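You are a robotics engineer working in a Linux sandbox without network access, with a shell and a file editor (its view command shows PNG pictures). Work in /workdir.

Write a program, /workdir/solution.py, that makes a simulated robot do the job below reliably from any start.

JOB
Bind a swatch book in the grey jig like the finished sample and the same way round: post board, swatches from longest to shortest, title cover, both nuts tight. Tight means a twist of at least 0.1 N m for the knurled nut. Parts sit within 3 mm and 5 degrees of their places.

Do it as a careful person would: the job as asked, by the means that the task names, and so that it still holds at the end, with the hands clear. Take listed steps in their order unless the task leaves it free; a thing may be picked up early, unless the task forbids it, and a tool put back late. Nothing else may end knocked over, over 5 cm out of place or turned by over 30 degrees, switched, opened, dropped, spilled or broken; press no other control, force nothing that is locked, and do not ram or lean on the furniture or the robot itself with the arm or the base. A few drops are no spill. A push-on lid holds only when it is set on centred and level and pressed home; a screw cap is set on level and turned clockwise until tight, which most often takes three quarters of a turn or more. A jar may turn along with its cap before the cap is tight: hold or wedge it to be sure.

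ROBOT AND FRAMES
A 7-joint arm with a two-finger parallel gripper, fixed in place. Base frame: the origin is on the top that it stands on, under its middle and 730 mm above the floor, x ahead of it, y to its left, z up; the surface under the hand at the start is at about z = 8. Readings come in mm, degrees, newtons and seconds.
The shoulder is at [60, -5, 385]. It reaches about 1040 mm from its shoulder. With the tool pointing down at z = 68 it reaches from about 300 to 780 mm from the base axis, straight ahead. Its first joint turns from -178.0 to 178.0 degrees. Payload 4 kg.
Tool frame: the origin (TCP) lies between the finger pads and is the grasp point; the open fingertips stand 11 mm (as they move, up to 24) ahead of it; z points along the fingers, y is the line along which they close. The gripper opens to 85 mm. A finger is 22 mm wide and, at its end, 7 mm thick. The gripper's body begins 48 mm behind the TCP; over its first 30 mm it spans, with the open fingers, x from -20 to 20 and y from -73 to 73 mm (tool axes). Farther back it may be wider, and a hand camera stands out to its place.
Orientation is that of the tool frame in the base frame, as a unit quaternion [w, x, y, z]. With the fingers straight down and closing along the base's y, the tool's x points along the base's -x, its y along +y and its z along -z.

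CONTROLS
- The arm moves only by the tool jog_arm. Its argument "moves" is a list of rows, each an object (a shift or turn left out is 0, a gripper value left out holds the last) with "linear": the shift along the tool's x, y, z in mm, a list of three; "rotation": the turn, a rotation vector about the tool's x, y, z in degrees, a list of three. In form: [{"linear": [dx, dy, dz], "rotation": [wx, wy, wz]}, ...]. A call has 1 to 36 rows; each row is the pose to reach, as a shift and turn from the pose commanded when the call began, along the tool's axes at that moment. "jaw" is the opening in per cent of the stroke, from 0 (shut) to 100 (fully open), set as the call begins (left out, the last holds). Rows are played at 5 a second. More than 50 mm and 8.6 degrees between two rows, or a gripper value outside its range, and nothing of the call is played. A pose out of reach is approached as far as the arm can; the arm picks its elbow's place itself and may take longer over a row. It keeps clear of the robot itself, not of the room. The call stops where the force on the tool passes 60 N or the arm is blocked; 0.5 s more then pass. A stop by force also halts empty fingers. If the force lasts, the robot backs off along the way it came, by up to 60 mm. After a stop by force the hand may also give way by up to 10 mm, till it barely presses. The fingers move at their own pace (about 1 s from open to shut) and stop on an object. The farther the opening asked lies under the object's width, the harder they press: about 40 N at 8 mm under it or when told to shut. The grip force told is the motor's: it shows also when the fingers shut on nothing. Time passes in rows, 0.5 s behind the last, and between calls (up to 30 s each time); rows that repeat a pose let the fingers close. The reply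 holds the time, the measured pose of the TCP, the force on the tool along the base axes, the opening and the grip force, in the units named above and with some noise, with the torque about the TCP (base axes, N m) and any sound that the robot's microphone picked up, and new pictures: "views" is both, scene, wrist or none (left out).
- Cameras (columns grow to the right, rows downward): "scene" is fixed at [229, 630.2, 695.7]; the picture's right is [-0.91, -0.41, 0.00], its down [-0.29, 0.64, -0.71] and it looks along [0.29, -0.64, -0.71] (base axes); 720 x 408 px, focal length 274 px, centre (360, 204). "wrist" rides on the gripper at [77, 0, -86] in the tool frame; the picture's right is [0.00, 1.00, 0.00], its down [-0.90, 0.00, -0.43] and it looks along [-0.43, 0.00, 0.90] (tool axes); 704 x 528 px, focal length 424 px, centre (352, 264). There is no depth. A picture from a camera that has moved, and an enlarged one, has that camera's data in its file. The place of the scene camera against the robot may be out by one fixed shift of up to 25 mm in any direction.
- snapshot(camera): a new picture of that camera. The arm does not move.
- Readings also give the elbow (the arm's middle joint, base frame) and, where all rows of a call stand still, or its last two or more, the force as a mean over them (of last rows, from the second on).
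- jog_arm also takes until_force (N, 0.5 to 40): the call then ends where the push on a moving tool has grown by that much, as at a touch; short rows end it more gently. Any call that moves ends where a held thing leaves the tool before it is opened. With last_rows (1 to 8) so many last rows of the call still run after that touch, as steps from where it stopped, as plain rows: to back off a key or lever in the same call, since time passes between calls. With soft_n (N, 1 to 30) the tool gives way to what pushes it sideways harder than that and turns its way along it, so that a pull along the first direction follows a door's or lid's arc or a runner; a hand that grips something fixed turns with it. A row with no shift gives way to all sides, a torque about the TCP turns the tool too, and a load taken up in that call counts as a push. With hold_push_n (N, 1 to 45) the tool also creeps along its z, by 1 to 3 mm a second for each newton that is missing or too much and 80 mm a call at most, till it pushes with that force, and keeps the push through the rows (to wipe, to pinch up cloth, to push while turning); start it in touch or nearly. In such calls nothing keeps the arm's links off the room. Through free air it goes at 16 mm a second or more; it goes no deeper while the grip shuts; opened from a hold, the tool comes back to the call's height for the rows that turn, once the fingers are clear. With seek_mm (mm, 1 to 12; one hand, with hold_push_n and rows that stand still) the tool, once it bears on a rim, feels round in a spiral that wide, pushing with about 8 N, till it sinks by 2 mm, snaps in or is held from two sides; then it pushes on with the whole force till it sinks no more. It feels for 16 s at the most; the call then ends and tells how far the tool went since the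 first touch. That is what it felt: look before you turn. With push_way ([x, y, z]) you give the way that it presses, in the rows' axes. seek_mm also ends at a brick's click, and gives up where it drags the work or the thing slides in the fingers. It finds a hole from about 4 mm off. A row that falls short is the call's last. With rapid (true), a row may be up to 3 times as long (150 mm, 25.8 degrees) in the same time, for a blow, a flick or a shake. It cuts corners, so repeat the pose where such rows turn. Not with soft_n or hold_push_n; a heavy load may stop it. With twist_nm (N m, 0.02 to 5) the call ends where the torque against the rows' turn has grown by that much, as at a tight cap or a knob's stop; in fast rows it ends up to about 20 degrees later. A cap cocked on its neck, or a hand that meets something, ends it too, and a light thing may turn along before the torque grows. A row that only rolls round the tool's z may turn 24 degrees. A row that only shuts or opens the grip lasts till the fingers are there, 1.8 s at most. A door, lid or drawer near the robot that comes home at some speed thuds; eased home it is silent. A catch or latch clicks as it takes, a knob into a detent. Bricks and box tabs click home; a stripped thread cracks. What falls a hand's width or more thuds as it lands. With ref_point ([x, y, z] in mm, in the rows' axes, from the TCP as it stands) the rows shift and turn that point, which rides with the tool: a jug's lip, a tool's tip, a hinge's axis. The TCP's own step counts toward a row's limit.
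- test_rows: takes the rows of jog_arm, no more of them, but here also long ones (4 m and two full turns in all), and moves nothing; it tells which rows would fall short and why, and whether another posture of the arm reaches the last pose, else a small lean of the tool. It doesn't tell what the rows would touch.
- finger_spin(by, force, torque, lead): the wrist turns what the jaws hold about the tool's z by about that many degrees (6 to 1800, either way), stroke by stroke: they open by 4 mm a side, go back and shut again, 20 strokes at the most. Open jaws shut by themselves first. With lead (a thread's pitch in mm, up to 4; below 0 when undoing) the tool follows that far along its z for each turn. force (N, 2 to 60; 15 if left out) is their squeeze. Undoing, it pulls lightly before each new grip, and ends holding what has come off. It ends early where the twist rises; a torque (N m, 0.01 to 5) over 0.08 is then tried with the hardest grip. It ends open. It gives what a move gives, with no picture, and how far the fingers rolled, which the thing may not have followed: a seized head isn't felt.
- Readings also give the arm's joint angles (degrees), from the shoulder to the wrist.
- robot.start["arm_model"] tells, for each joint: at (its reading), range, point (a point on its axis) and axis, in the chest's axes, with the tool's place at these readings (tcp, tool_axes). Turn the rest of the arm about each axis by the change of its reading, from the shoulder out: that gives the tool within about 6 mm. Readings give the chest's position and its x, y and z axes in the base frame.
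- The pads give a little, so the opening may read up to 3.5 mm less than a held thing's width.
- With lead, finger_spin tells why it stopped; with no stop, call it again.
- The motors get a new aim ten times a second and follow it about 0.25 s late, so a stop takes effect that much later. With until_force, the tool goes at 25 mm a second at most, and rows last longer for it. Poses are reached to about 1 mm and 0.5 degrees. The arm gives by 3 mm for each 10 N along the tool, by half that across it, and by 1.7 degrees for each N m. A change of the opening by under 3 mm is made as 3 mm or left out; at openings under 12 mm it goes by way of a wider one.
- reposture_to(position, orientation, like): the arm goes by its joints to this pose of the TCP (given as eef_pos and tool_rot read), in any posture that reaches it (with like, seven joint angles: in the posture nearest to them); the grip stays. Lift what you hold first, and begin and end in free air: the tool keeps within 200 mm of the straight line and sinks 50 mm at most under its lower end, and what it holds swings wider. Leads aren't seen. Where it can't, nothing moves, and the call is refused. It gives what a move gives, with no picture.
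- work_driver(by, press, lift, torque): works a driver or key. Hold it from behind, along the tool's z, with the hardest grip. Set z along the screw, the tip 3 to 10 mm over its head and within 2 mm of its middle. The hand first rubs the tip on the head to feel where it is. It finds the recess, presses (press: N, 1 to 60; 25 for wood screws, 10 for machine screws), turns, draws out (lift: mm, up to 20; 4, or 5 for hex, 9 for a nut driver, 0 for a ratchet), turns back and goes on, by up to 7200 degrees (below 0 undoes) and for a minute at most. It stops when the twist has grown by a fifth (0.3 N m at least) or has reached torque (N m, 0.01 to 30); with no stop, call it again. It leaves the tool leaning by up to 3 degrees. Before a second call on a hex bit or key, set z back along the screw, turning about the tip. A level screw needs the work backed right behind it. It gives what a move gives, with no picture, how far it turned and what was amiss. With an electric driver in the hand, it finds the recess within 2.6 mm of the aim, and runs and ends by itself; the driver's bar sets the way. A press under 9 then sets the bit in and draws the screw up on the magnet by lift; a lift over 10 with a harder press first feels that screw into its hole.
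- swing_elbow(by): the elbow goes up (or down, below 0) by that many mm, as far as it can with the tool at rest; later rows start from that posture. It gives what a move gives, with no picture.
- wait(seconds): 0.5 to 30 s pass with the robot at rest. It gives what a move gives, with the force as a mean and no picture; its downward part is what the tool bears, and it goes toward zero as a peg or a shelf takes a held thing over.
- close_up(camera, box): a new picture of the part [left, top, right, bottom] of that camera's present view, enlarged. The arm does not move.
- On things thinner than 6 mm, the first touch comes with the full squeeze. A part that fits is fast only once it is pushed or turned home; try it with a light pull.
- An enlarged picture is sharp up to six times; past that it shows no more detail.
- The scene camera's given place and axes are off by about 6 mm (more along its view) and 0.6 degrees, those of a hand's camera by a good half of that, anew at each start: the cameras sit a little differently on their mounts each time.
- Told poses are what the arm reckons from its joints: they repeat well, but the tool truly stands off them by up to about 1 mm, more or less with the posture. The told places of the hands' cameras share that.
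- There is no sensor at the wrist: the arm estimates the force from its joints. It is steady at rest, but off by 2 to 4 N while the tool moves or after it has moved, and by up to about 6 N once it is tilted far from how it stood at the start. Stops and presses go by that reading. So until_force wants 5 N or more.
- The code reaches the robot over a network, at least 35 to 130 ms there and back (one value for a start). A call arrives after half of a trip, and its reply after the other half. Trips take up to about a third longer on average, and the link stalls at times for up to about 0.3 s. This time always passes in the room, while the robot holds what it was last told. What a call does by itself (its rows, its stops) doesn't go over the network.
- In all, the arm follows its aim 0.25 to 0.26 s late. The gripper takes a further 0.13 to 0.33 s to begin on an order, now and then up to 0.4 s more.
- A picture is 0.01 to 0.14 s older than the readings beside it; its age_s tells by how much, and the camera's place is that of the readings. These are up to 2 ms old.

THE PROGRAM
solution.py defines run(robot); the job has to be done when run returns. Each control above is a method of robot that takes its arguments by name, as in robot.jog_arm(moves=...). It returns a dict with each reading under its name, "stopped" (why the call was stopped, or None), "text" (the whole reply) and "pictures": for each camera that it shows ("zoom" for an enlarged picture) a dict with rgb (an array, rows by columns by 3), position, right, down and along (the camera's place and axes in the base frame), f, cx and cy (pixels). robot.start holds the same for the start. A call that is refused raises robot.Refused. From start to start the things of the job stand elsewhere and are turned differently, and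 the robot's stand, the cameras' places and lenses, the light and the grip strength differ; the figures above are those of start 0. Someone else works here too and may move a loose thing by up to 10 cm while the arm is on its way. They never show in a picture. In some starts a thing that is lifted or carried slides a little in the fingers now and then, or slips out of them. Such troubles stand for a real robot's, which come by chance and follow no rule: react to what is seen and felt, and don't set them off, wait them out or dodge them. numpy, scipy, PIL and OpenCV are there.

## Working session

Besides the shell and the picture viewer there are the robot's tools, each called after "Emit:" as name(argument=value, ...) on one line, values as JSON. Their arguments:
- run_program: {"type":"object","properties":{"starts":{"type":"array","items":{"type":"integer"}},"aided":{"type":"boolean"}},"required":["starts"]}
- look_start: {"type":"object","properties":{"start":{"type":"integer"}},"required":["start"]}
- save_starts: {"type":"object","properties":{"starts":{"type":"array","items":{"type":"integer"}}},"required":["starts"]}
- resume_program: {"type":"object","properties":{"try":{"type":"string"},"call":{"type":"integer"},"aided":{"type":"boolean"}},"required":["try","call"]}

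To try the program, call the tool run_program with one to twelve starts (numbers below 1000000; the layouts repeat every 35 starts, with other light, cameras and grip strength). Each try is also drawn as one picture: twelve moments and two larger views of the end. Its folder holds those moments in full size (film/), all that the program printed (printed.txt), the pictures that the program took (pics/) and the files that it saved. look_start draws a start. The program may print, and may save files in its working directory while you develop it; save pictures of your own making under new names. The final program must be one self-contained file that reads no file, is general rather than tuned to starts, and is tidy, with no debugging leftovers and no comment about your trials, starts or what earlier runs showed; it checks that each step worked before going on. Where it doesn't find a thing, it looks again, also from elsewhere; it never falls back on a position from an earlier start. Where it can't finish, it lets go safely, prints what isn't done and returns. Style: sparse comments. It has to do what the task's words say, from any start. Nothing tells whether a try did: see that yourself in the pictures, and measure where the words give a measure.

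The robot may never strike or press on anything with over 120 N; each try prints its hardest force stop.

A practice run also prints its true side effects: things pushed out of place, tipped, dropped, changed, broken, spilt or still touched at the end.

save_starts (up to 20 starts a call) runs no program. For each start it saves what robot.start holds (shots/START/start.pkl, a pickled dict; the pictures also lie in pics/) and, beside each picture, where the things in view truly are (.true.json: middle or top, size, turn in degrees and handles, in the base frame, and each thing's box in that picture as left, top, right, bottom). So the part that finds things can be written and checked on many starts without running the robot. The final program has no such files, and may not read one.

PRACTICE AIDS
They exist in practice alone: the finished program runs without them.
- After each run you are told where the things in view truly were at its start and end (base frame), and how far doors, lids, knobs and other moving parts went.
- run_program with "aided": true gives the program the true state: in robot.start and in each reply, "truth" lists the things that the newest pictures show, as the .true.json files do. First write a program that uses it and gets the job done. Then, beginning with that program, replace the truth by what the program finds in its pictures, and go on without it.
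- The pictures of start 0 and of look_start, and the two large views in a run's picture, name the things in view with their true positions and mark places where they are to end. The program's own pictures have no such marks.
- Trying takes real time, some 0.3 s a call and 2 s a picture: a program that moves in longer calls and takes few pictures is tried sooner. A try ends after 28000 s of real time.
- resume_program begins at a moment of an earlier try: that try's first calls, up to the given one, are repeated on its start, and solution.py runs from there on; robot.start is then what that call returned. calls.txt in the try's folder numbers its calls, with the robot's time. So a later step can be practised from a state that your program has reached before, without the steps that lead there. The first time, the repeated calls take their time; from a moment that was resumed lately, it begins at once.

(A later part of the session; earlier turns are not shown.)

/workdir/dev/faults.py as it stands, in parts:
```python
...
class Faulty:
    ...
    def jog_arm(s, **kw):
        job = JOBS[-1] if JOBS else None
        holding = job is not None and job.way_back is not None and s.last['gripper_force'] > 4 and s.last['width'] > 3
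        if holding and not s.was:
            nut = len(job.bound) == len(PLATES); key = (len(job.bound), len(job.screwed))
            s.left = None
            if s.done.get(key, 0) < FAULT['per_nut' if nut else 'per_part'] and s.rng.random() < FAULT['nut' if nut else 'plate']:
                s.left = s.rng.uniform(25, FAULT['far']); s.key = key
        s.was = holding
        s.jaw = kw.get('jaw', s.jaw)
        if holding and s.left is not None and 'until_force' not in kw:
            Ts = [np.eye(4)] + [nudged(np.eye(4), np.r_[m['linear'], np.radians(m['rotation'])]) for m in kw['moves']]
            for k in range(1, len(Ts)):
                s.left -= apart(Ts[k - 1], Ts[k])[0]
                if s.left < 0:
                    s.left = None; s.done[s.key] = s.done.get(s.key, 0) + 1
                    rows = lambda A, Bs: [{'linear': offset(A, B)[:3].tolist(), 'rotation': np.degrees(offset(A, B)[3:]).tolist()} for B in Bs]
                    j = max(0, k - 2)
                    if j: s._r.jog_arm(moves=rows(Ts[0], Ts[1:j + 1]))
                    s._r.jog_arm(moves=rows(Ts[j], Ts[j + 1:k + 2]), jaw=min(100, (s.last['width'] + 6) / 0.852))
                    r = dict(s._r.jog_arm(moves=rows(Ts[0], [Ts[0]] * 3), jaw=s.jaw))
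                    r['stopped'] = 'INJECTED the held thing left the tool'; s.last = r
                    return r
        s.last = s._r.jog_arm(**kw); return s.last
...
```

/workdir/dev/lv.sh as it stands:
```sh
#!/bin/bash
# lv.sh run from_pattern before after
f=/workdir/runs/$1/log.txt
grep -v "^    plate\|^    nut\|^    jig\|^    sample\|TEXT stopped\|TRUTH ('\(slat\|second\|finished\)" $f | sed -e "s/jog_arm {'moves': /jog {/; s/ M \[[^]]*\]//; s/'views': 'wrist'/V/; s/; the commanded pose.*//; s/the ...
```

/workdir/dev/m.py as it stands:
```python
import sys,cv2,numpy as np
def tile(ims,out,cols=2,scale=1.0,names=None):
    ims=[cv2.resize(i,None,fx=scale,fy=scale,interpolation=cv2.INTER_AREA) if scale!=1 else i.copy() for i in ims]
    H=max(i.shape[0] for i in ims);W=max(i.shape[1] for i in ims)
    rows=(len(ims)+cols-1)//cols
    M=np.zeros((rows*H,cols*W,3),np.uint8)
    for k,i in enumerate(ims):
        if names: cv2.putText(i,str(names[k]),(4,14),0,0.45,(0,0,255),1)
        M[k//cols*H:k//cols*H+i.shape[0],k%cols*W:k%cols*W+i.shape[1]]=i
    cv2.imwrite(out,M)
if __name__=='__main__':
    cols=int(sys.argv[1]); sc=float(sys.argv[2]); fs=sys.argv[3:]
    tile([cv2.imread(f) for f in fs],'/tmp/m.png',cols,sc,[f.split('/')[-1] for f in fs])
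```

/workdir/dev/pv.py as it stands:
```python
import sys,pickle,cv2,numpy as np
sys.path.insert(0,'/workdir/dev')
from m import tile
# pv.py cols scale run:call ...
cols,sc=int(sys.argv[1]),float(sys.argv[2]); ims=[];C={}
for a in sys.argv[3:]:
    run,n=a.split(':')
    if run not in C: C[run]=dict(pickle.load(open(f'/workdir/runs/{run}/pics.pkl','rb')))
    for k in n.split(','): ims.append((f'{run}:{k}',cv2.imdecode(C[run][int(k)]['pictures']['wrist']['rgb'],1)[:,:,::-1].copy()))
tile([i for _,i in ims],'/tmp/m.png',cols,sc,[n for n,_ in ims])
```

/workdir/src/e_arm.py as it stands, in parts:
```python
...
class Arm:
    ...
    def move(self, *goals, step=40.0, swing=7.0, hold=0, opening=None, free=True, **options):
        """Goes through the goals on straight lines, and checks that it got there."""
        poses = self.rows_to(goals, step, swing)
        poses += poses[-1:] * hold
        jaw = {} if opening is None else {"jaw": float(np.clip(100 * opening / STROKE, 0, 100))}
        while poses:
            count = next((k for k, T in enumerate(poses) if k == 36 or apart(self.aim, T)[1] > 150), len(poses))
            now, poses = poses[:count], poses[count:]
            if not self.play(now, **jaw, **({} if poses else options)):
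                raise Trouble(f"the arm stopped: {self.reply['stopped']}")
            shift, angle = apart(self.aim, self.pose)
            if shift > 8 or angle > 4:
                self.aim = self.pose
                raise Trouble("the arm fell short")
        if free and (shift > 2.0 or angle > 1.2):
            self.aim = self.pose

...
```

Emit:
run_program(starts=[15,17,18,19,20,21,22,23], aided=true)

```text
start 15: the program ran to its end; ended at 599 s after 317 calls; force stops 0; side effects: none; picture: runs/016_start15/film.png
truly, at the start (base frame, mm): post board middle [528.0, 38.0, 31.0], turned 170.0 degrees; paper swatch middle [330.0, -237.0, 10.0], turned -179.0 degrees; paper swatch middle [710.0, -61.0, 10.0], turned -177.0 degrees; paper swatch middle [328.0, -69.0, 10.0], turned -179.0 degrees; paper swatch middle [719.0, -229.0, 10.0], turned -177.0 degrees; paper swatch middle [330.0, -321.0, 10.0], turned -179.0 degrees; paper swatch middle [706.0, 23.0, 10.0], turned -177.0 degrees; paper swatch middle [715.0, -145.0, 10.0], turned -177.0 degrees; title cover middle [329.0, -153.0, 10.0], turned -179.0 degrees; knurled nut middle [563.0, -56.0, 6.0], turned -152.0 degrees; second left window handle middle [285.0, -529.0, 447.0], turned to 0.0 degrees (shut 0.0, open 90.0); slat rest middle [329.0, -195.0, 4.0], turned -179.0 degrees
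truly, at the end (base frame, mm): post board middle [530.0, -160.0, 31.0], turned 180.0 degrees; paper swatch middle [535.0, -160.0, 13.0], turned -180.0 degrees; paper swatch middle [540.0, -161.0, 18.0], turned -180.0 degrees; paper swatch middle [546.0, -160.0, 22.0], turned 180.0 degrees; paper swatch middle [551.0, -161.0, 27.0], turned 180.0 degrees; paper swatch middle [555.0, -161.0, 31.0], turned 180.0 degrees; paper swatch middle [560.0, -160.0, 36.0], turned 180.0 degrees; paper swatch middle [468.0, -59.0, 8.0], turned -161.0 degrees; title cover middle [331.0, -153.0, 10.0], turned 176.0 degrees; knurled nut middle [485.0, -20.0, 6.0], turned 169.0 degrees; slat rest middle [528.0, 38.0, 4.0], turned 170.0 degrees; slat rest middle [329.0, -196.0, 4.0], turned -180.0 degrees; slat rest middle [713.0, -101.0, 4.0], turned -177.0 degrees; finished sample middle [623.0, -341.0, 37.0], turned -175.0 degrees
truly, parts that move: second left window handle turns from 0 (shut) to 90 (open) degrees: 0 at the start, 0 to 0 on the way, 0 at the end
Stopped because something is in the way beside the red swatch. Not done: red swatch, title cover, nut, nut.

start 17: the program ran to its end; ended at 1050 s after 508 calls; force stops 0; side effects: none; picture: runs/016_start17/film.png
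truly, at the start (base frame, mm): post board middle [524.0, 240.0, 29.0], turned -26.0 degrees; paper swatch middle [262.0, 113.0, 10.0], turned -179.0 degrees; paper swatch middle [714.0, 131.0, 10.0], turned 174.0 degrees; paper swatch middle [260.0, 281.0, 10.0], turned -179.0 degrees; paper swatch middle [695.0, -36.0, 10.0], turned 174.0 degrees; paper swatch middle [262.0, 29.0, 10.0], turned -179.0 degrees; paper swatch middle [724.0, 215.0, 10.0], turned 174.0 degrees; paper swatch middle [705.0, 48.0, 10.0], turned 174.0 degrees; title cover middle [261.0, 197.0, 10.0], turned -179.0 degrees; knurled nut middle [359.0, 265.0, 6.0], turned -4.0 degrees; knurled nut middle [443.0, 21.0, 6.0], turned 29.0 degrees; finished sample middle [410.0, -90.0, 37.0], turned -178.0 degrees; slat rest middle [709.0, 89.0, 4.0], turned 174.0 degrees; slat rest middle [483.0, 290.0, 4.0], turned 179.0 degrees; slat rest middle [261.0, 155.0, 4.0], turned -179.0 degrees
truly, at the end (base frame, mm): post board middle [480.0, 90.0, 31.0], turned 180.0 degrees; paper swatch middle [485.0, 90.0, 13.0], turned 180.0 degrees; paper swatch middle [491.0, 90.0, 18.0], turned 180.0 degrees; paper swatch middle [496.0, 91.0, 22.0], turned 179.0 degrees; paper swatch middle [501.0, 90.0, 27.0], turned 180.0 degrees; paper swatch middle [506.0, 91.0, 31.0], turned 180.0 degrees; paper swatch middle [511.0, 90.0, 36.0], turned 180.0 degrees; paper swatch middle [516.0, 91.0, 40.0], turned 180.0 degrees; title cover middle [521.0, 90.0, 44.0], turned 180.0 degrees; knurled nut middle [551.0, 75.0, 51.0], turned -35.0 degrees; knurled nut middle [507.0, 113.0, 51.0], turned 12.0 degrees; finished sample middle [410.0, -90.0, 37.0], turned -178.0 degrees; slat rest middle [261.0, 155.0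, 4.0], turned -179.0 degrees; slat rest middle [483.0, 290.0, 4.0], turned 179.0 degrees; slat rest middle [709.0, 89.0, 4.0], turned 174.0 degrees
truly, parts that move: second left window sash turns from 0 (shut) to 80 (open) degrees: 0 at the start, 0 to 0 on the way, 0 at the end
Stopped because something is in the way beside the nut. Not done: nut, nut.

start 18: the program ran to its end; ended at 980 s after 353 calls; force stops 0; side effects: none; picture: runs/016_start18/film.png
truly, at the start (base frame, mm): post board middle [496.0, 303.0, 31.0], turned 165.0 degrees; paper swatch middle [257.0, 139.0, 10.0], turned 180.0 degrees; paper swatch middle [770.0, 184.0, 10.0], turned -176.0 degrees; paper swatch middle [258.0, 307.0, 10.0], turned 180.0 degrees; paper swatch middle [783.0, 16.0, 10.0], turned -176.0 degrees; paper swatch middle [257.0, 55.0, 10.0], turned 180.0 degrees; paper swatch middle [763.0, 267.0, 10.0], turned -176.0 degrees; paper swatch middle [776.0, 100.0, 10.0], turned -176.0 degrees; title cover middle [258.0, 223.0, 10.0], turned 180.0 degrees; knurled nut middle [624.0, 68.0, 6.0], turned -151.0 degrees; knurled nut middle [432.0, -1.0, 6.0], turned -17.0 degrees; second left window handle middle [285.0, -229.0, 447.0], turned to 0.0 degrees (shut 0.0, open 90.0); finished sample middle [574.0, -47.0, 37.0], turned -171.0 degrees; second left window sash middle [539.0, -303.0, 585.0], turned to 0.0 degrees (shut 0.0, open 80.0)
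truly, at the end (base frame, mm): post board middle [530.0, 140.0, 31.0], turned 180.0 degrees; paper swatch middle [535.0, 140.0, 13.0], turned 180.0 degrees; paper swatch middle [540.0, 139.0, 18.0], turned -180.0 degrees; paper swatch middle [544.0, 140.0, 22.0], turned 180.0 degrees; paper swatch middle [550.0, 140.0, 27.0], turned 180.0 degrees; paper swatch middle [555.0, 140.0, 31.0], turned 180.0 degrees; paper swatch middle [560.0, 140.0, 36.0], turned 180.0 degrees; paper swatch middle [565.0, 140.0, 40.0], turned 180.0 degrees; title cover middle [570.0, 140.0, 44.0], turned 179.0 degrees; knurled nut middle [601.0, 125.0, 51.0], turned -170.0 degrees; knurled nut middle [539.0, 125.0, 51.0], turned -18.0 degrees; finished sample middle [574.0, -47.0, 37.0], turned -171.0 degrees; slat rest middle [518.0, 319.0, 4.0], turned -167.0 degrees; slat rest middle [775.0, 141.0, 4.0], turned -176.0 degrees; slat rest middle [258.0, 181.0, 4.0], turned 180.0 degrees
truly, parts that move: second left window handle turns from 0 (shut) to 90 (open) degrees: 0 at the start, 0 to 0 on the way, 0 at the end; second left window sash turns from 0 (shut) to 80 (open) degrees: 0 at the start, 0 to 0 on the way, 0 at the end
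The swatch book is bound and both nuts are tight.

start 19: the program ran to its end; ended at 1080 s after 348 calls; force stops 0; side effects: none; picture: runs/016_start19/film.png
truly, at the start (base frame, mm): post board middle [507.0, 167.0, 31.0], turned -82.0 degrees; paper swatch middle [275.0, 171.0, 10.0], turned -174.0 degrees; paper swatch middle [713.0, 166.0, 10.0], turned 175.0 degrees; paper swatch middle [257.0, 338.0, 10.0], turned -174.0 degrees; paper swatch middle [699.0, -2.0, 10.0], turned 175.0 degrees; paper swatch middle [284.0, 87.0, 10.0], turned -174.0 degrees; paper swatch middle [719.0, 249.0, 10.0], turned 175.0 degrees; paper swatch middle [706.0, 82.0, 10.0], turned 175.0 degrees; title cover middle [266.0, 254.0, 10.0], turned -174.0 degrees; knurled nut middle [421.0, 247.0, 6.0], turned -65.0 degrees; knurled nut middle [318.0, 1.0, 6.0], turned -97.0 degrees; slat rest middle [480.0, 320.0, 4.0], turned -180.0 degrees; slat rest middle [271.0, 213.0, 4.0], turned -174.0 degrees
truly, at the end (base frame, mm): post board middle [480.0, 140.0, 31.0], turned 180.0 degrees; paper swatch middle [485.0, 140.0, 13.0], turned 180.0 degrees; paper swatch middle [490.0, 140.0, 18.0], turned 179.0 degrees; paper swatch middle [495.0, 140.0, 22.0], turned 179.0 degrees; paper swatch middle [500.0, 140.0, 27.0], turned 180.0 degrees; paper swatch middle [505.0, 139.0, 31.0], turned 180.0 degrees; paper swatch middle [510.0, 140.0, 36.0], turned 179.0 degrees; paper swatch middle [515.0, 139.0, 40.0], turned 180.0 degrees; title cover middle [520.0, 139.0, 44.0], turned 180.0 degrees; knurled nut middle [489.0, 125.0, 51.0], turned -104.0 degrees; knurled nut middle [551.0, 125.0, 51.0], turned -100.0 degrees; finished sample middle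 [497.0, -27.0, 37.0], turned -165.0 degrees; slat rest middle [480.0, 320.0, 4.0], turned -180.0 degrees; slat rest middle [709.0, 124.0, 4.0], turned 175.0 degrees; slat rest middle [271.0, 213.0, 4.0], turned -174.0 degrees
truly, parts that move: second left window handle turns from 0 (shut) to 90 (open) degrees: 0 at the start, 0 to 0 on the way, 0 at the end; second left window sash turns from 0 (shut) to 80 (open) degrees: 0 at the start, 0 to 0 on the way, 0 at the end
The swatch book is bound and both nuts are tight.

start 20: the program ran to its end; ended at 876 s after 392 calls; force stops 0; side effects: none; picture: runs/016_start20/film.png
truly, at the start (base frame, mm): post board middle [483.0, 235.0, 27.0], turned 95.0 degrees; paper swatch middle [217.0, 126.0, 10.0], turned 172.0 degrees; paper swatch middle [697.0, 174.0, 10.0], turned -177.0 degrees; paper swatch middle [239.0, 293.0, 10.0], turned 172.0 degrees; paper swatch middle [705.0, 6.0, 10.0], turned -177.0 degrees; paper swatch middle [206.0, 43.0, 10.0], turned 172.0 degrees; paper swatch middle [693.0, 258.0, 10.0], turned -177.0 degrees; paper swatch middle [701.0, 90.0, 10.0], turned -177.0 degrees; title cover middle [228.0, 210.0, 10.0], turned 172.0 degrees; knurled nut middle [592.0, 61.0, 6.0], turned -129.0 degrees; knurled nut middle [445.0, -6.0, 6.0], turned -63.0 degrees; second left window sash middle [489.0, -353.0, 585.0], turned to 0.0 degrees (shut 0.0, open 80.0); second left window handle middle [235.0, -279.0, 447.0], turned to 0.0 degrees (shut 0.0, open 90.0); finished sample middle [418.0, -103.0, 37.0], turned 169.0 degrees
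truly, at the end (base frame, mm): post board middle [480.0, 90.0, 31.0], turned 180.0 degrees; paper swatch middle [485.0, 90.0, 13.0], turned 180.0 degrees; paper swatch middle [490.0, 91.0, 18.0], turned 180.0 degrees; paper swatch middle [495.0, 90.0, 22.0], turned 180.0 degrees; paper swatch middle [500.0, 90.0, 27.0], turned 180.0 degrees; paper swatch middle [505.0, 90.0, 31.0], turned 180.0 degrees; paper swatch middle [510.0, 90.0, 36.0], turned 180.0 degrees; paper swatch middle [515.0, 90.0, 40.0], turned 180.0 degrees; title cover middle [520.0, 90.0, 44.0], turned 180.0 degrees; finished sample middle [418.0, -103.0, 37.0], turned 169.0 degrees; slat rest middle [481.0, 290.0, 4.0], turned -176.0 degrees; slat rest middle [699.0, 132.0, 4.0], turned -177.0 degrees; slat rest middle [222.0, 167.0, 4.0], turned 172.0 degrees
truly, parts that move: second left window sash turns from 0 (shut) to 80 (open) degrees: 0 at the start, 0 to 0 on the way, 0 at the end; second left window handle turns from 0 (shut) to 90 (open) degrees: 0 at the start, 0 to 0 on the way, 0 at the end
Stopped because the nut has moved. Not done: nut, nut.

start 21: the program ran to its end; ended at 523 s after 264 calls; force stops 0; side effects: none; picture: runs/016_start21/film.png
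truly, at the start (base frame, mm): post board middle [599.0, 199.0, 31.0], turned -119.0 degrees; paper swatch middle [309.0, 77.0, 10.0], turned 165.0 degrees; paper swatch middle [753.0, 136.0, 10.0], turned 176.0 degrees; paper swatch middle [352.0, 240.0, 10.0], turned 165.0 degrees; paper swatch middle [740.0, -31.0, 10.0], turned 176.0 degrees; paper swatch middle [287.0, -4.0, 10.0], turned 165.0 degrees; paper swatch middle [759.0, 220.0, 10.0], turned 176.0 degrees; paper swatch middle [747.0, 52.0, 10.0], turned 176.0 degrees; title cover middle [330.0, 159.0, 10.0], turned 165.0 degrees; knurled nut middle [408.0, -159.0, 6.0], turned -46.0 degrees; knurled nut middle [604.0, 104.0, 6.0], turned 127.0 degrees; slat rest middle [320.0, 118.0, 4.0], turned 165.0 degrees; slat rest middle [530.0, 220.0, 4.0], turned 180.0 degrees; finished sample middle [546.0, -104.0, 37.0], turned -156.0 degrees
truly, at the end (base frame, mm): post board middle [535.0, 40.0, 35.0], turned 180.0 degrees; paper swatch middle [309.0, 77.0, 10.0], turned 165.0 degrees; paper swatch middle [753.0, 136.0, 10.0], turned 176.0 degrees; paper swatch middle [352.0, 240.0, 10.0], turned 165.0 degrees; paper swatch middle [740.0, -31.0, 10.0], turned 176.0 degrees; paper swatch middle [287.0, -4.0, 10.0], turned 165.0 degrees; paper swatch middle [759.0, 220.0, 10.0], turned 176.0 degrees; paper swatch middle [747.0, 52.0, 10.0], turned 176.0 degrees; title cover middle [330.0, 159.0, 10.0], turned 165.0 degrees; knurled nut middle [408.0, -159.0, 6.0], turned -46.0 degrees; knurled nut middle [604.0, 104.0, 6.0], turned 127.0 degrees; finished sample middle [546.0, -104.0, 37.0], turned -156.0 degrees; slat rest middle [530.0, 220.0, 4.0], turned -180.0 degrees; slat rest middle [320.0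, 118.0, 4.0], turned 165.0 degrees; slat rest middle [750.0, 94.0, 4.0], turned 176.0 degrees
Stopped because the post board does not lie in its place. Not done: post board, purple swatch, blue swatch, green swatch, yellow swatch, orange swatch, pink swatch, red swatch, title cover, nut, nut.

start 22: the program ran to its end; ended at 965 s after 350 calls; force stops 0; side effects: none; picture: runs/016_start22/film.png
truly, at the start (base frame, mm): post board middle [543.0, 329.0, 31.0], turned -156.0 degrees; paper swatch middle [312.0, 150.0, 10.0], turned -177.0 degrees; paper swatch middle [738.0, 209.0, 10.0], turned -164.0 degrees; paper swatch middle [304.0, 318.0, 10.0], turned -177.0 degrees; paper swatch middle [783.0, 47.0, 10.0], turned -164.0 degrees; paper swatch middle [316.0, 66.0, 10.0], turned -177.0 degrees; paper swatch middle [715.0, 290.0, 10.0], turned -164.0 degrees; paper swatch middle [760.0, 128.0, 10.0], turned -164.0 degrees; title cover middle [308.0, 234.0, 10.0], turned -177.0 degrees; knurled nut middle [611.0, 78.0, 6.0], turned 84.0 degrees; knurled nut middle [597.0, 227.0, 6.0], turned 176.0 degrees; slat rest middle [310.0, 192.0, 4.0], turned -177.0 degrees; slat rest middle [530.0, 320.0, 4.0], turned 180.0 degrees
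truly, at the end (base frame, mm): post board middle [530.0, 140.0, 31.0], turned 180.0 degrees; paper swatch middle [535.0, 140.0, 13.0], turned 180.0 degrees; paper swatch middle [539.0, 140.0, 18.0], turned 180.0 degrees; paper swatch middle [545.0, 140.0, 22.0], turned 180.0 degrees; paper swatch middle [550.0, 140.0, 27.0], turned 180.0 degrees; paper swatch middle [555.0, 140.0, 31.0], turned 180.0 degrees; paper swatch middle [560.0, 140.0, 36.0], turned 180.0 degrees; paper swatch middle [565.0, 140.0, 40.0], turned -180.0 degrees; title cover middle [571.0, 140.0, 44.0], turned 179.0 degrees; knurled nut middle [601.0, 125.0, 51.0], turned 19.0 degrees; knurled nut middle [539.0, 125.0, 51.0], turned 158.0 degrees; finished sample middle [511.0, 4.0, 37.0], turned -178.0 degrees; slat rest middle [530.0, 321.0, 4.0], turned -179.0 degrees; slat rest middle [749.0, 168.0, 4.0], turned -164.0 degrees; slat rest middle [310.0, 192.0, 4.0], turned -177.0 degrees
truly, parts that move: second left window sash turns from 0 (shut) to 80 (open) degrees: 0 at the start, 0 to 0 on the way, 0 at the end
The swatch book is bound and both nuts are tight.

start 23: the program ran to its end; ended at 1048 s after 386 calls; force stops 0; side effects: none; picture: runs/016_start23/film.png
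truly, at the start (base frame, mm): post board middle [526.0, 317.0, 31.0], turned 160.0 degrees; paper swatch middle [263.0, 61.0, 10.0], turned 180.0 degrees; paper swatch middle [752.0, 195.0, 10.0], turned 176.0 degrees; paper swatch middle [264.0, 229.0, 10.0], turned 180.0 degrees; paper swatch middle [741.0, 27.0, 10.0], turned 176.0 degrees; paper swatch middle [263.0, -23.0, 10.0], turned 180.0 degrees; paper swatch middle [757.0, 279.0, 10.0], turned 176.0 degrees; paper swatch middle [746.0, 111.0, 10.0], turned 176.0 degrees; title cover middle [263.0, 145.0, 10.0], turned 180.0 degrees; knurled nut middle [618.0, 232.0, 6.0], turned -57.0 degrees; knurled nut middle [629.0, -6.0, 6.0], turned -71.0 degrees; slat rest middle [557.0, 338.0, 4.0], turned 178.0 degrees; finished sample middle [494.0, 18.0, 37.0], turned 171.0 degrees; slat rest middle [263.0, 103.0, 4.0], turned 180.0 degrees; slat rest middle [749.0, 153.0, 4.0], turned 176.0 degrees
truly, at the end (base frame, mm): post board middle [530.0, 140.0, 31.0], turned 180.0 degrees; paper swatch middle [535.0, 140.0, 13.0], turned 180.0 degrees; paper swatch middle [540.0, 140.0, 18.0], turned 179.0 degrees; paper swatch middle [546.0, 140.0, 22.0], turned 179.0 degrees; paper swatch middle [551.0, 140.0, 27.0], turned 179.0 degrees; paper swatch middle [556.0, 140.0, 31.0], turned 180.0 degrees; paper swatch middle [561.0, 140.0, 36.0], turned 180.0 degrees; paper swatch middle [566.0, 140.0, 40.0], turned 180.0 degrees; title cover middle [571.0, 140.0, 44.0], turned 179.0 degrees; knurled nut middle [539.0, 125.0, 51.0], turned -55.0 degrees; knurled nut middle [601.0, 125.0, 51.0], turned 50.0 degrees; finished sample middle [494.0, 18.0, 37.0], turned 171.0 degrees; slat rest middle [749.0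, 153.0, 4.0], turned 176.0 degrees; slat rest middle [557.0, 338.0, 4.0], turned 178.0 degrees; slat rest middle [263.0, 103.0, 4.0], turned 180.0 degrees
truly, parts that move: second left window sash turns from 0 (shut) to 80 (open) degrees: 0 at the start, 0 to 0 on the way, 0 at the end
The swatch book is bound and both nuts are tight.
```

```bash
cd /workdir; for d in runs/016_*; do echo $d; grep "TROUBLE\|## drag" $d/log.txt | sed 's/## TROUBLE //; s/the arm stopped: //; s/ the held thing left the tool//; s/; the commanded.*//' | cut -c1-100 | uniq -c | sed 's/^ *//' | tr '\n' '|'; echo; done
```

```text
runs/016_start15
1 ('purple swatch',) INJECTED|1 ('purple swatch',) stopped in row 5:|2 ('blue swatch',) stopped in row 6:|1 ('orange swatch',) INJECTED|1 ('orange swatch',) the fingers missed the orange swatch|1 ('pink swatch',) INJECTED|1 ('red swatch',) stopped in row 10:|2 ('red swatch',) something is in the way beside the red swatch|1 ## drag [ 551.16 -104.87   30.55  180.      0.    -11.61] [-78.53  32.53   0.  ]|1 ## drag [499.44 -75.95  29.58 180.     0.    -9.33] [-23.1   -9.57   0.  ]|1 ## drag [492.22 -78.62  29.34 180.     0.    -9.82] [-25.   0.   0.]|1 ## drag [474.38 -78.27  29.32 180.     0.   -10.19] [23.1  -9.57  0.  ]|1 ('red swatch',) stopped in row 5:|2 ('red swatch',) something is in the way beside the red swatch|1 ## drag [474.02 -76.28  30.57 180.     0.    -9.93] [23.1  -9.57  0.  ]|2 ('red swatch',) something is in the way beside the red swatch|
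runs/016_start17
1 ('orange swatch',) INJECTED|1 ('pink swatch',) INJECTED|1 ('red swatch',) INJECTED|1 (0,) INJECTED|1 (1,) INJECTED|1 (1,) the fingers missed the nut|1 (1,) stopped in row 1:|1 (1,) the fingers missed the nut|1 (1,) INJECTED|1 (1,) the nut has moved|2 (1,) something is in the way beside the nut|
runs/016_start18
1 ('blue swatch',) INJECTED|1 ('blue swatch',) stopped in row 6:|1 ('yellow swatch',) INJECTED|1 ('orange swatch',) INJECTED|1 ('orange swatch',) stopped in row 1:|1 ('pink swatch',) INJECTED|1 ('red swatch',) INJECTED|1 ('title cover',) INJECTED|1 ('title cover',) something is in the way beside the title cover|
runs/016_start19
1 ('green swatch',) INJECTED|1 ('orange swatch',) INJECTED|1 ('orange swatch',) something is in the way beside the orange swatch|1 ## drag [476.35 196.35  33.07 180.     0.    25.87] [42.43 42.43  0.  ]|6 ('pink swatch',) the pink swatch does not lie in its place|
runs/016_start20
1 ('purple swatch',) stopped in row 6:|1 ('purple swatch',) INJECTED|1 ('blue swatch',) INJECTED|1 ('orange swatch',) INJECTED|1 ('pink swatch',) stopped in row 13:|1 ## drag [481.   145.44  33.34 180.     0.    19.6 ] [ 0. 40.  0.]|1 ('red swatch',) INJECTED|2 (0,) INJECTED|1 (1,) something is in the way beside the nut|1 (1,) the nut has moved|2 (1,) the fingers missed the nut|1 (1,) something is in the way beside the nut|1 (1,) the nut has moved|1 (1,) something is in the way beside the nut|1 (1,) the nut has moved|
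runs/016_start21
2 ('post board',) the post board does not lie in its place|1 ('post board',) INJECTED|5 ('post board',) the post board does not lie in its place|
runs/016_start22
1 ('purple swatch',) stopped in row 6:|1 ('purple swatch',) INJECTED|1 ('purple swatch',) the fingers missed the purple swatch|1 ('purple swatch',) something is in the way beside the purple swatch|1 ## drag [486.62 216.73  28.39 180.     0.    27.5 ] [-17.68  17.68   0.  ]|1 ('blue swatch',) INJECTED|1 ('green swatch',) INJECTED|1 ('yellow swatch',) INJECTED|1 ('pink swatch',) INJECTED|1 ('title cover',) stopped in row 4:|
runs/016_start23
1 ('purple swatch',) INJECTED|1 ('red swatch',) INJECTED|2 (0,) INJECTED|
```

```bash
cd /workdir && dev/lv.sh 016_start21 "## cal" 0 75 1 | grep -v "TRUTH ('\(paper\|title\|knurled\)" | cut -c1-170
```

```text
## cal [ 2.17  1.58 -4.83  0.22  0.17 -0.18] 0.9511368870735168 32
## ledge [(array([ 874.95, -240.7 ,    0.  ,    0.  ,    0.  ,  -89.98]), np.float64(20.0))]
## jig [535.74  40.09   0.45  -0.     0.08   0.01] sample [585.8  -94.55  24.55   0.37  -0.12  23.63] nuts [array([604.38, 104.68,   5.47]), array([ 408.33, -159.2 ,    5
## post board [616.03 234.37   5.44   6.3    3.33  61.05]
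## purple swatch [342.78  68.44   7.85   0.5   -0.06 -14.77]
## blue swatch [783.09 134.57   8.34  -0.89   0.21  -4.35]
## green swatch [376.01 233.72   7.87  -0.1   -0.18 -14.79]
## yellow swatch [760.58 -32.32   8.59   0.54   0.22  -4.3 ]
## orange swatch [301.46  -8.     6.93   0.17   0.17 -14.79]
## pink swatch [769.43 219.63   9.    -0.12   0.    -4.34]
## red swatch [751.91  52.58   8.38   0.31   0.25  -4.3 ]
## title cover [330.32 158.74   7.56   0.22   0.01 -14.79]
## grip post board [-31. -15.  38. 180.   0. -15.] 0.4
9 jog {21, 'jaw': 77.5, V} t 51.5 [634.0, 199.6, 167.5] F [-0.2, 2.7, 2.4] w 66.3 0.0 q [10, 60, -20, 56, 15, 73, 19] 
## hover post board [616.18 234.21   5.24   6.21   3.3   61.03] 0.87
## grip post board [-31. -15.  38. 180.   0. -15.] 0.4
10 jog {6, 'jaw': 35.2, V} t 53.4 [624.2, 199.8, 89.6] F [0.0, 0.7, 0.8] w 30.4 0.0 q [10, 65, -20, 61, 17, 64, 18] 
## close post board [616.14 234.34   5.77   5.92   3.21  61.05] 0.87
11 jog {1} t 54.3 [623.4, 199.5, 81.0] F [0.3, 2.6, 2.2] w 30.4 0.1 q [10, 66, -20, 62, 18, 62, 17] 
12 jog {13, 'until_force': 6.0} t 57.5 [618.4, 200.0, 43.0] F [0.1, 0.9, 2.6] w 30.4 0.0 q [10, 68, -19, 63, 18, 58, 17] 
13 jog {1} t 58.3 [618.3, 200.1, 42.9] F [0.2, 0.9, 2.4] w 30.4 0.1 q [10, 68, -19, 63, 18, 58, 17] 
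14 jog {6, 'jaw': 0.6} t 60.7 [618.3, 200.1, 43.0] F [0.2, 1.0, 2.5] w 5.7 19.2 q [10, 68, -19, 63, 18, 58, 17] 
15 jog {6} t 62.5 [617.8, 200.3, 121.4] F [2.0, 3.1, -1.3] w 5.7 19.9 q [10, 61, -20, 63, 16, 65, 17] 
16 jog {12, V} t 65.5 [544.6, 25.3, 121.5] F [2.2, 0.2, 1.4] w 5.7 19.3 q [1, 45, -3, 98, 4, 37, -21] 
      TRUTH ('post board', (174.0, 54.0, 46.0)) ([535.0, 40.0, 107.0], 180.0, 0, [84.0, 131.0])
## held post board [ -31.12  -15.24   37.16 -179.83   -0.1   -14.98] 0.69
17 jog {6, V} t 67.4 [545.0, 24.9, 63.4] F [-1.6, 0.0, 2.5] w 5.7 19.4 q [1, 52, -3, 98, 4, 30, -21] 
      TRUTH ('post board', (174.0, 54.0, 46.0)) ([536.0, 40.0, 49.0], 180.0, 0, [26.0, 73.0])
## held post board [ -31.08  -15.34   37.17 -179.81   -0.03  -14.93] 0.65
## jig [535.16  39.98   0.74  -0.03  -0.     0.19] 0.5160578035592259
18 jog {2} t 68.6 [544.0, 24.5, 54.9] F [0.2, 0.5, 0.1] w 5.7 19.6 q [1, 53, -2, 99, 4, 29, -21] 
19 jog {8, 'until_force': 6.0} t 70.6 [543.8, 24.6, 49.3] F [0.3, 0.5, 1.0] w 5.7 19.5 q [1, 53, -2, 99, 4, 28, -21] stopped in row 7: force
20 jog {5, 'jaw': 35.2} t 72.8 [544.0, 24.6, 49.3] F [1.1, 0.7, 0.2] w 29.9 0.1 q [1, 53, -2, 99, 4, 28, -21] 
21 jog {2} t 73.8 [544.4, 24.9, 64.8] F [0.1, 2.1, 0.7] w 29.9 0.2 q [1, 52, -3, 99, 4, 30, -21] 
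22 jog {2} t 74.8 [544.2, 24.7, 100.4] F [1.0, 1.6, 1.7] w 29.9 0.0 q [1, 47, -3, 99, 4, 34, -21] 
23 jog {6, 'jaw': 100.0, V} t 76.6 [535.4, 40.5, 108.5] F [0.9, 0.5, 2.2] w 84.8 0.0 q [3, 43, -4, 109, 10, 20, -14] 
      TRUTH ('post board', (174.0, 54.0, 46.0)) ([535.0, 40.0, 35.0], 180.0, 2, [8.0, 61.0])
## seated post board [ 0.55 -0.41  5.22  0.13 -2.17 -0.23] 0.9
24 jog {1} t 77.5 [535.3, 40.1, 110.6] F [0.6, 1.0, 0.5] w 84.8 0.1 q [2, 43, -4, 109, 10, 20, -14] 
25 jog {7, 'jaw': 0.0} t 79.5 [517.9, 40.1, 110.1] F [1.6, 0.8, 0.8] w 0.0 17.2 q [0, 45, -7, 104, 9, 32, -12] 
26 jog {1} t 80.2 [518.7, 39.7, 85.8] F [0.5, 1.1, 2.0] w 0.0 16.4 q [1, 48, -6, 104, 9, 29, -12] 
27 jog {27, 'until_force': 12.0} t 86.2 [518.5, 40.1, 37.6] F [-4.4, 1.3, 12.0] w 0.0 10.8 q [2, 54, -5, 104, 9, 23, -13] 
## pressed 2.9166691169264496
28 jog {3} t 87.4 [518.2, 39.8, 110.2] F [-0.3, 0.8, 0.7] w 0.0 16.6 q [0, 45, -6, 104, 8, 32, -12] 
29 jog {5, 'jaw': 100.0, V} t 89.0 [535.8, 39.9, 108.2] F [-1.2, 1.1, 0.0] w 84.8 0.0 q [2, 43, -4, 109, 10, 20, -14] 
## seated post board [ 0.45 -0.34  4.9   0.09 -2.24 -0.26] 0.9
30 jog {1} t 89.9 [535.5, 39.7, 110.8] F [0.3, 0.2, 2.5] w 85.3 0.0 q [2, 43, -4, 109, 10, 21, -14] 
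31 jog {7, 'jaw': 0.0} t 91.9 [518.4, 40.1, 110.0] F [1.0, 1.6, 0.1] w 0.0 11.2 q [1, 45, -6, 104, 8, 32, -12] 
32 jog {1} t 92.7 [518.1, 40.1, 86.0] F [1.0, 0.1, 1.1] w 0.0 11.4 q [1, 48, -6, 104, 8, 29, -12] 
33 jog {27, 'until_force': 12.0} t 99.0 [518.5, 39.7, 38.2] F [-0.1, 2.5, 4.5] w 0.0 11.1 q [2, 53, -4, 104, 9, 23, -12] stopped in row 27: force
## pressed 3.516669116926451
34 jog {3} t 100.2 [518.1, 39.3, 110.1] F [-0.7, 1.6, 0.4] w 0.0 10.6 q [1, 44, -6, 104, 8, 32, -12] 
35 jog {5, 'jaw': 100.0, V} t 101.8 [535.3, 39.7, 106.9] F [0.7, 1.0, 1.2] w 85.3 0.1 q [2, 43, -4, 109, 9, 20, -13] 
## seated post board [ 0.73 -0.35  5.08  0.06 -2.22 -0.27] 0.89
36 jog {1} t 102.6 [535.3, 39.5, 109.5] F [1.3, 2.1, -0.2] w 85.3 0.1 q [2, 43, -4, 109, 9, 20, -13] 
37 jog {7, 'jaw': 0.0} t 104.6 [518.2, 39.5, 109.5] F [0.1, -0.8, 0.3] w 0.0 13.8 q [1, 45, -6, 104, 8, 32, -12] 
38 jog {1} t 105.5 [518.2, 39.9, 85.5] F [-0.1, 1.5, 1.1] w 0.0 13.7 q [1, 48, -5, 104, 8, 29, -12] 
39 jog {27, 'until_force': 12.0} t 111.8 [518.7, 39.8, 38.0] F [0.8, 1.7, 4.1] w 0.0 11.3 q [2, 53, -4, 104, 9, 23, -12] stopped in row 27: force
## pressed 3.316669116926448
40 jog {3} t 113.0 [517.9, 39.5, 109.7] F [1.0, 0.0, -0.8] w 0.0 13.0 q [1, 44, -6, 104, 8, 32, -11] 
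## TROUBLE ('post board',) the post board does not lie in its place
41 jog {2} t 114.0 [518.0, 39.8, 129.4] F [0.2, 1.2, 2.5] w 0.0 14.2 q [1, 42, -6, 104, 7, 34, -11] 
42 jog {1} t 114.8 [518.6, 40.0, 134.9] F [-1.4, 1.6, 1.1] w 0.0 13.9 q [1, 42, -6, 103, 7, 35, -11] 
## grip post board [-31. -15.  38. 180.   0.   0.] 0.1
43 jog {5, 'jaw': 77.5, V} t 116.3 [539.1, 24.6, 174.5] F [0.3, 2.1, 1.1] w 65.5 0.0 q [-2, 38, -7, 100, 6, 40, -8] 
## hover post board [575.91  39.51  13.65   0.05  -2.39  -0.06] 0.85
## grip post board [-31. -15.  38. 180.   0.   0.] 0.1
44 jog {5, 'jaw': 35.2, V} t 118.0 [542.0, 25.1, 96.8] F [0.6, 1.1, 1.6] w 29.6 0.0 q [-1, 47, -5, 101, 8, 30, -9] 
## close post board [575.89  39.68  13.67   0.03  -2.49  -0.05] 0.88
45 jog {1} t 118.9 [541.6, 25.2, 87.8] F [-0.9, 1.3, -1.4] w 29.6 0.0 q [0, 48, -5, 102, 8, 28, -10] 
46 jog {13, 'until_force': 6.0} t 122.1 [543.5, 24.2, 49.7] F [1.5, 1.7, -0.7] w 29.6 0.0 q [0, 53, -4, 101, 8, 24, -10] 
47 jog {1} t 122.9 [543.5, 24.2, 49.6] F [1.5, 1.8, -0.8] w 29.6 0.1 q [0, 53, -4, 101, 8, 24, -10] 
48 jog {6, 'jaw': 0.6} t 125.3 [543.5, 24.2, 49.5] F [1.5, 1.7, -0.6] w 6.0 19.0 q [0, 53, -4, 102, 8, 24, -10] 
49 jog {6} t 127.0 [543.7, 24.6, 120.9] F [0.3, -0.1, 0.0] w 6.0 19.6 q [0, 44, -5, 101, 7, 33, -9] 
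50 jog {4, V} t 128.4 [545.0, 24.9, 121.3] F [1.1, 0.5, 2.1] w 6.0 19.1 q [-1, 45, -6, 98, 7, 37, -9] 
      TRUTH ('post board', (174.0, 54.0, 46.0)) ([536.0, 40.0, 107.0], 180.0, 0, [83.0, 130.0])
```

```bash
cd /workdir && grep "^    jig\|## jig" runs/016_start21/log.txt | cut -c1-120; for d in runs/01[456]_*; do echo $d $(grep "^    jig" $d/log.txt | head -2 | cut -c8-100 | tr -s ' '); done; python3 dev/pv.py 3 0.7 016_start21:3,4,5,6,7,17
```

```text
    jig [525.04  40.01  -0.53  -0.11   0.05   0.04] 0.193 0.64 0.53
    jig [535.74  40.09   0.45  -0.     0.08   0.01] 0.132 0.67 0.58
    jig [530.43  47.61   2.12  -0.11   0.03   0.38] 0.052 0.49 0.5
    jig [733.21  90.8   -1.26  -0.04   0.09  85.66] 0.043 0.57 0.32
## jig [535.74  40.09   0.45  -0.     0.08   0.01] sample [585.8  -94.55  24.55   0.37  -0.12  23.63] nuts [array([604.3
## jig [535.16  39.98   0.74  -0.03  -0.     0.19] 0.5160578035592259
## jig [535.26  39.88   0.75  -0.02  -0.     0.17] 0.5454781656091742
## jig [534.3   39.93   0.9   -0.02  -0.03   0.01] 0.6013642941062388
## jig [534.97  39.91   0.68  -0.01  -0.     0.1 ] 0.5477691249450047
## jig [534.21  40.13   1.    -0.01  -0.03   0.04] 0.630852147936821
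## jig [535.66  39.96   0.91  -0.03  -0.02   0.2 ] 0.5527540570355971
## jig [535.2   40.16   1.04  -0.04  -0.02   0.13] 0.5522763125433509
runs/014_start1 [530.4 139.64 -0.27 0.22 0.22 -0.05] 0.13 0.83 0.8 [530.63 147.29 0.43 -0.32 0.14 -0.13] 0.055 0.5 0.46
runs/014_start10 [529.61 139.9 -0.31 0.05 -0. -0.02] 0.16 0.89 0.9 [732.47 -43.79 -0.57 -0. -0.04 2.56] 0.081 0.36 0.22
runs/014_start11 [531.16 139.53 0.53 0.06 0.01 -0.02] 0.203 0.84 0.81 [533.61 220.25 2.26 0.15 -0. -0.89] 0.044 0.39 0.2
runs/014_start12 [531.48 140.25 0.37 -0.05 0.06 0.16] 0.108 0.83 0.82 [531.69 146.31 1.08 -0.07 -0. 0.49] 0.073 0.51 0.51
runs/014_start13 [531.1 139.49 0.3 0.06 0.06 0.01] 0.153 0.82 0.85 [524.39 139.46 -0.18 0.04 -0.03 0.02] 0.118 0.75 0.38
runs/014_start2 [530.44 139.86 0.13 -0.01 0.01 0.02] 0.121 0.82 0.84 [778.35 362.56 -4.31 -0.11 0.08 0.07] 0.077 0.65 0.34
runs/014_start4 [530.15 139.13 0.53 -0.23 0.09 -0.09] 0.102 0.83 0.83 [542.58 146.72 4.19 -0.01 0.1 0.49] 0.059 0.4 0.33
runs/014_start5 [530.79 139.32 0.33 -0.21 -0.01 0.05] 0.154 0.89 0.89 [520.54 139.4 -0.44 -0.14 -0.03 0.02] 0.123 0.71 0.38
runs/014_start6 [529.26 39.67 -0.72 0.08 0.16 0.06] 0.257 0.86 0.76 [537.99 39.61 -2.49 -0.02 -0.07 0.13] 0.148 0.69 0.41
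runs/014_start7 [529.94 90.17 0.04 -0.24 -0.02 0.09] 0.343 0.85 0.82 [529.93 100.68 0.56 -0.07 -0.07 -0.23] 0.135 0.54 0.45
runs/014_start8 [ 530.38 -160.1 0.61 0. 0.09 0.01] 0.274 0.78 0.77 [ 520.55 -160.17 -0.69 -0.16 -0.05 -0.03] 0.077 0.62 0.34
runs/014_start9 [530.56 139.8 0.35 -0.2 0.05 0.11] 0.096 0.77 0.79 [484.05 198.23 -0.55 0.2 0.09 89.19] 0.06 0.45 0.22
runs/015_start1 [530.35 139.66 -0.3 0.19 0.24 -0.03] 0.156 0.83 0.82 [531.68 146.03 -1.8 0.12 -0. 4.47] 0.051 0.38 0.33
runs/015_start10 [529.58 139.88 -0.19 0.06 0.01 -0.03] 0.187 0.9 0.91 [732.45 -43.67 0.09 -0.05 -0.03 1.63] 0.087 0.42 0.24
runs/015_start16 [480.52 139.83 0.62 0.04 0.02 0.03] 0.253 0.86 0.89 [471.79 140.01 -2.14 0.01 0.07 0.02] 0.077 0.66 0.43
runs/015_start4 [532.24 139.62 -4.1 0.01 -0.27 -0.13] 0.108 0.68 0.43 [530.38 147.54 1.13 -0.22 0.04 0.11] 0.053 0.55 0.44
runs/016_start15 [ 535.21 -160.03 -0.41 0.2 0.18 -0.01] 0.291 0.6 0.45 [ 523.46 -160.27 -1.33 0.12 -0.01 0.1 ] 0.083 0.59 0.27
runs/016_start17 [480.99 89.65 0.36 -0.09 0.02 0.02] 0.208 0.91 0.9 [481.06 97.56 0.67 -0.07 -0.03 -0.22] 0.133 0.6 0.5
runs/016_start18 [529.59 140.68 0.88 0.07 0.1 0.06] 0.339 0.82 0.87 [529.71 148.81 1.54 -0.15 0.01 0.27] 0.058 0.53 0.49
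runs/016_start19 [479.84 139.67 0.38 -0.07 0.07 0.01] 0.106 0.91 0.89 [412.74 139.53 -0.11 -0.02 0.06 0.17] 0.076 0.76 0.32
runs/016_start20 [480.12 90.02 0.91 0.03 0.11 -0.03] 0.354 0.9 0.88 [489.65 90.15 -0.61 0.03 -0.07 -0.08] 0.088 0.73 0.48
runs/016_start21 [525.04 40.01 -0.53 -0.11 0.05 0.04] 0.193 0.64 0.53 [535.74 40.09 0.45 -0. 0.08 0.01] 0.132 0.67 0.58
runs/016_start22 [530.32 139.75 0. -0.14 -0.04 -0.02] 0.287 0.81 0.77 [530.45 147.57 -0.08 -0.03 0.06 -0.12] 0.061 0.47 0.37
runs/016_start23 [530.11 140.2 0.82 0.04 0.1 0.02] 0.318 0.9 0.9 [539.42 140.23 -0.67 -0.03 -0.06 -0.01] 0.079 0.66 0.42
```

View /tmp/m.png

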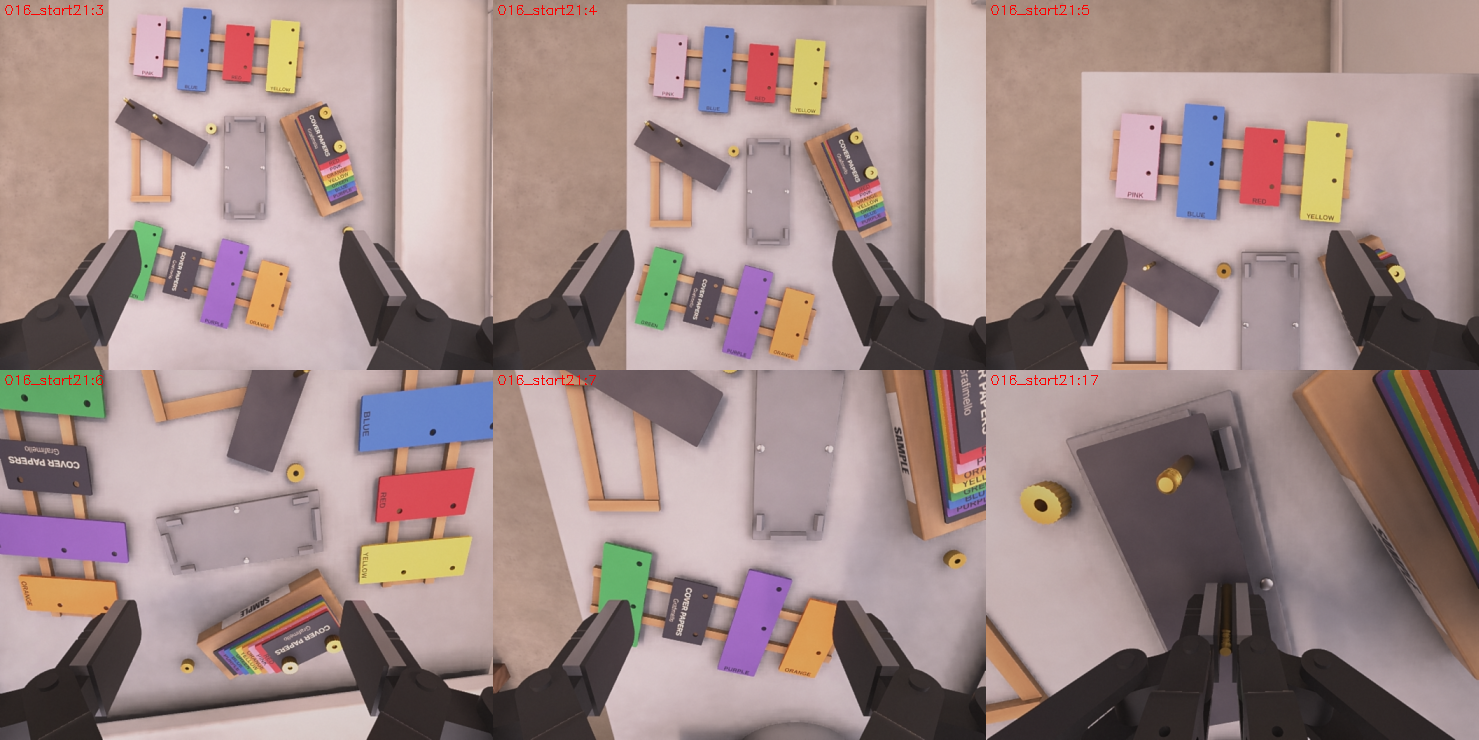

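```bash
cd /workdir && dev/lv.sh 016_start15 "TROUBLE ('red" 3 62 1 | grep -v "TRUTH ('\(post\|title\|knurled\)\|TRUTH ('paper swatch', (1[1-6]4" | sed 's/ q \[[^]]*\]//' | cut -c1-150
```

```text
224 jog {6} t 427.4 [714.7, -142.8, 103.2] F [-0.2, 1.3, -1.2] w 54.0 29.6 
225 jog {14, V} t 430.0 [535.5, -94.0, 104.0] F [0.4, 1.2, -0.2] w 48.4 0.1 stopped in row 10: the held thing left the tool
      TRUTH ('paper swatch', (104.0, 54.0, 4.0)) ([550.0, -86.0, 8.0], -178.0, 13, [0.0, 17.0])
## TROUBLE ('red swatch',) the arm stopped: stopped in row 10: the held thing left the tool
226 jog {2} t 431.1 [534.9, -94.3, 124.9] F [0.9, 1.1, -0.2] w 47.9 0.0 
227 jog {1} t 431.9 [535.1, -93.9, 135.3] F [-0.1, 1.3, 0.0] w 47.9 0.1 
228 jog {6, 'jaw': 100.0, V} t 433.8 [514.9, -94.0, 230.0] F [-0.6, 0.8, -1.0] w 85.1 0.1 
## grip red swatch [ 29.     0.    18.99 180.     0.     0.  ] 18.3
229 jog {6, 'jaw': 77.5, V} t 436.1 [584.4, -86.6, 148.8] F [-0.2, 1.1, -0.1] w 66.1 0.0 
## hover red swatch [555.31 -86.21   6.07  13.16  -0.01   2.11] 0.86
## grip red swatch [-11.     0.    18.99 180.     0.     0.  ] 22.6
## grip red swatch [ -5.     0.    18.99 180.     0.     0.  ] 20.8
230 jog {5, 'jaw': 77.5, V} t 439.0 [551.5, -119.2, 146.3] F [-0.5, 0.8, -0.5] w 66.1 0.0 
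## hover red swatch [555.52 -86.13   6.74  13.23  -0.33   2.09] 0.89
## grip red swatch [-11.     0.    18.99 180.     0.     0.  ] 21.0
231 jog {6, 'jaw': 77.5, V} t 441.7 [547.3, -97.3, 51.1] F [0.4, -0.3, 7.2] w 68.3 2.0 
## close red swatch [555.49 -85.92   6.53  13.38  -0.22   2.01] 0.8
232 jog {1} t 442.7 [541.3, -90.1, 36.1] F [-0.7, 4.3, 6.5] w 67.5 0.0 
233 jog {5, 'until_force': 6.0} t 443.9 [541.5, -86.9, 36.2] F [-1.0, 2.5, 3.7] w 66.4 0.1 stopped in row 3: force
## TROUBLE ('red swatch',) something is in the way beside the red swatch
234 jog {3} t 445.1 [541.7, -93.4, 55.4] F [-1.3, 1.8, -0.1] w 66.1 0.1 
235 jog {3} t 446.3 [542.0, -94.5, 134.8] F [0.5, 1.5, -0.4] w 66.1 0.1 
## grip red swatch [  1.     0.    18.99 180.     0.     0.  ] 20.0
236 jog {4, 'jaw': 77.5, V} t 448.1 [556.7, -118.5, 146.2] F [-0.1, 1.3, -0.4] w 66.1 0.0 
## hover red swatch [555.47 -86.04   6.98  13.4   -0.53   2.03] 0.84
## grip red swatch [ 29.     0.    18.99 180.     0.     0.  ] 22.8
237 jog {7, 'jaw': 77.5, V} t 451.0 [586.4, -95.8, 51.8] F [-0.3, -1.9, 7.3] w 68.0 2.1 
## close red swatch [556.04 -86.01   6.82  13.25  -0.26   2.06] 0.89
238 jog {1} t 452.0 [582.9, -88.3, 35.6] F [-0.1, 3.8, 3.7] w 67.2 0.1 
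239 jog {5, 'until_force': 6.0} t 453.2 [582.9, -85.0, 35.4] F [-2.2, 3.1, 0.5] w 66.1 0.1 stopped in row 3: force
## TROUBLE ('red swatch',) something is in the way beside the red swatch
240 jog {2} t 454.2 [583.3, -90.9, 55.6] F [0.5, 2.0, 0.4] w 66.1 0.0 
241 jog {3} t 455.5 [582.6, -91.5, 135.8] F [0.0, -0.1, -0.3] w 66.1 0.0 
## grip red swatch [  1.     0.    18.99 180.     0.     0.  ] 18.4
242 jog {4, 'jaw': 77.5, V} t 457.2 [558.1, -119.3, 146.0] F [0.6, 0.3, -0.1] w 66.1 0.1 
## hover red swatch [555.49 -86.15   6.69  13.35  -0.47   2.06] 0.77
## grip red swatch [-25.     0.    18.99 180.     0.     0.  ] 24.3
## drag [ 551.16 -104.87   30.55  180.      0.    -11.61] [-78.53  32.53   0.  ]
```

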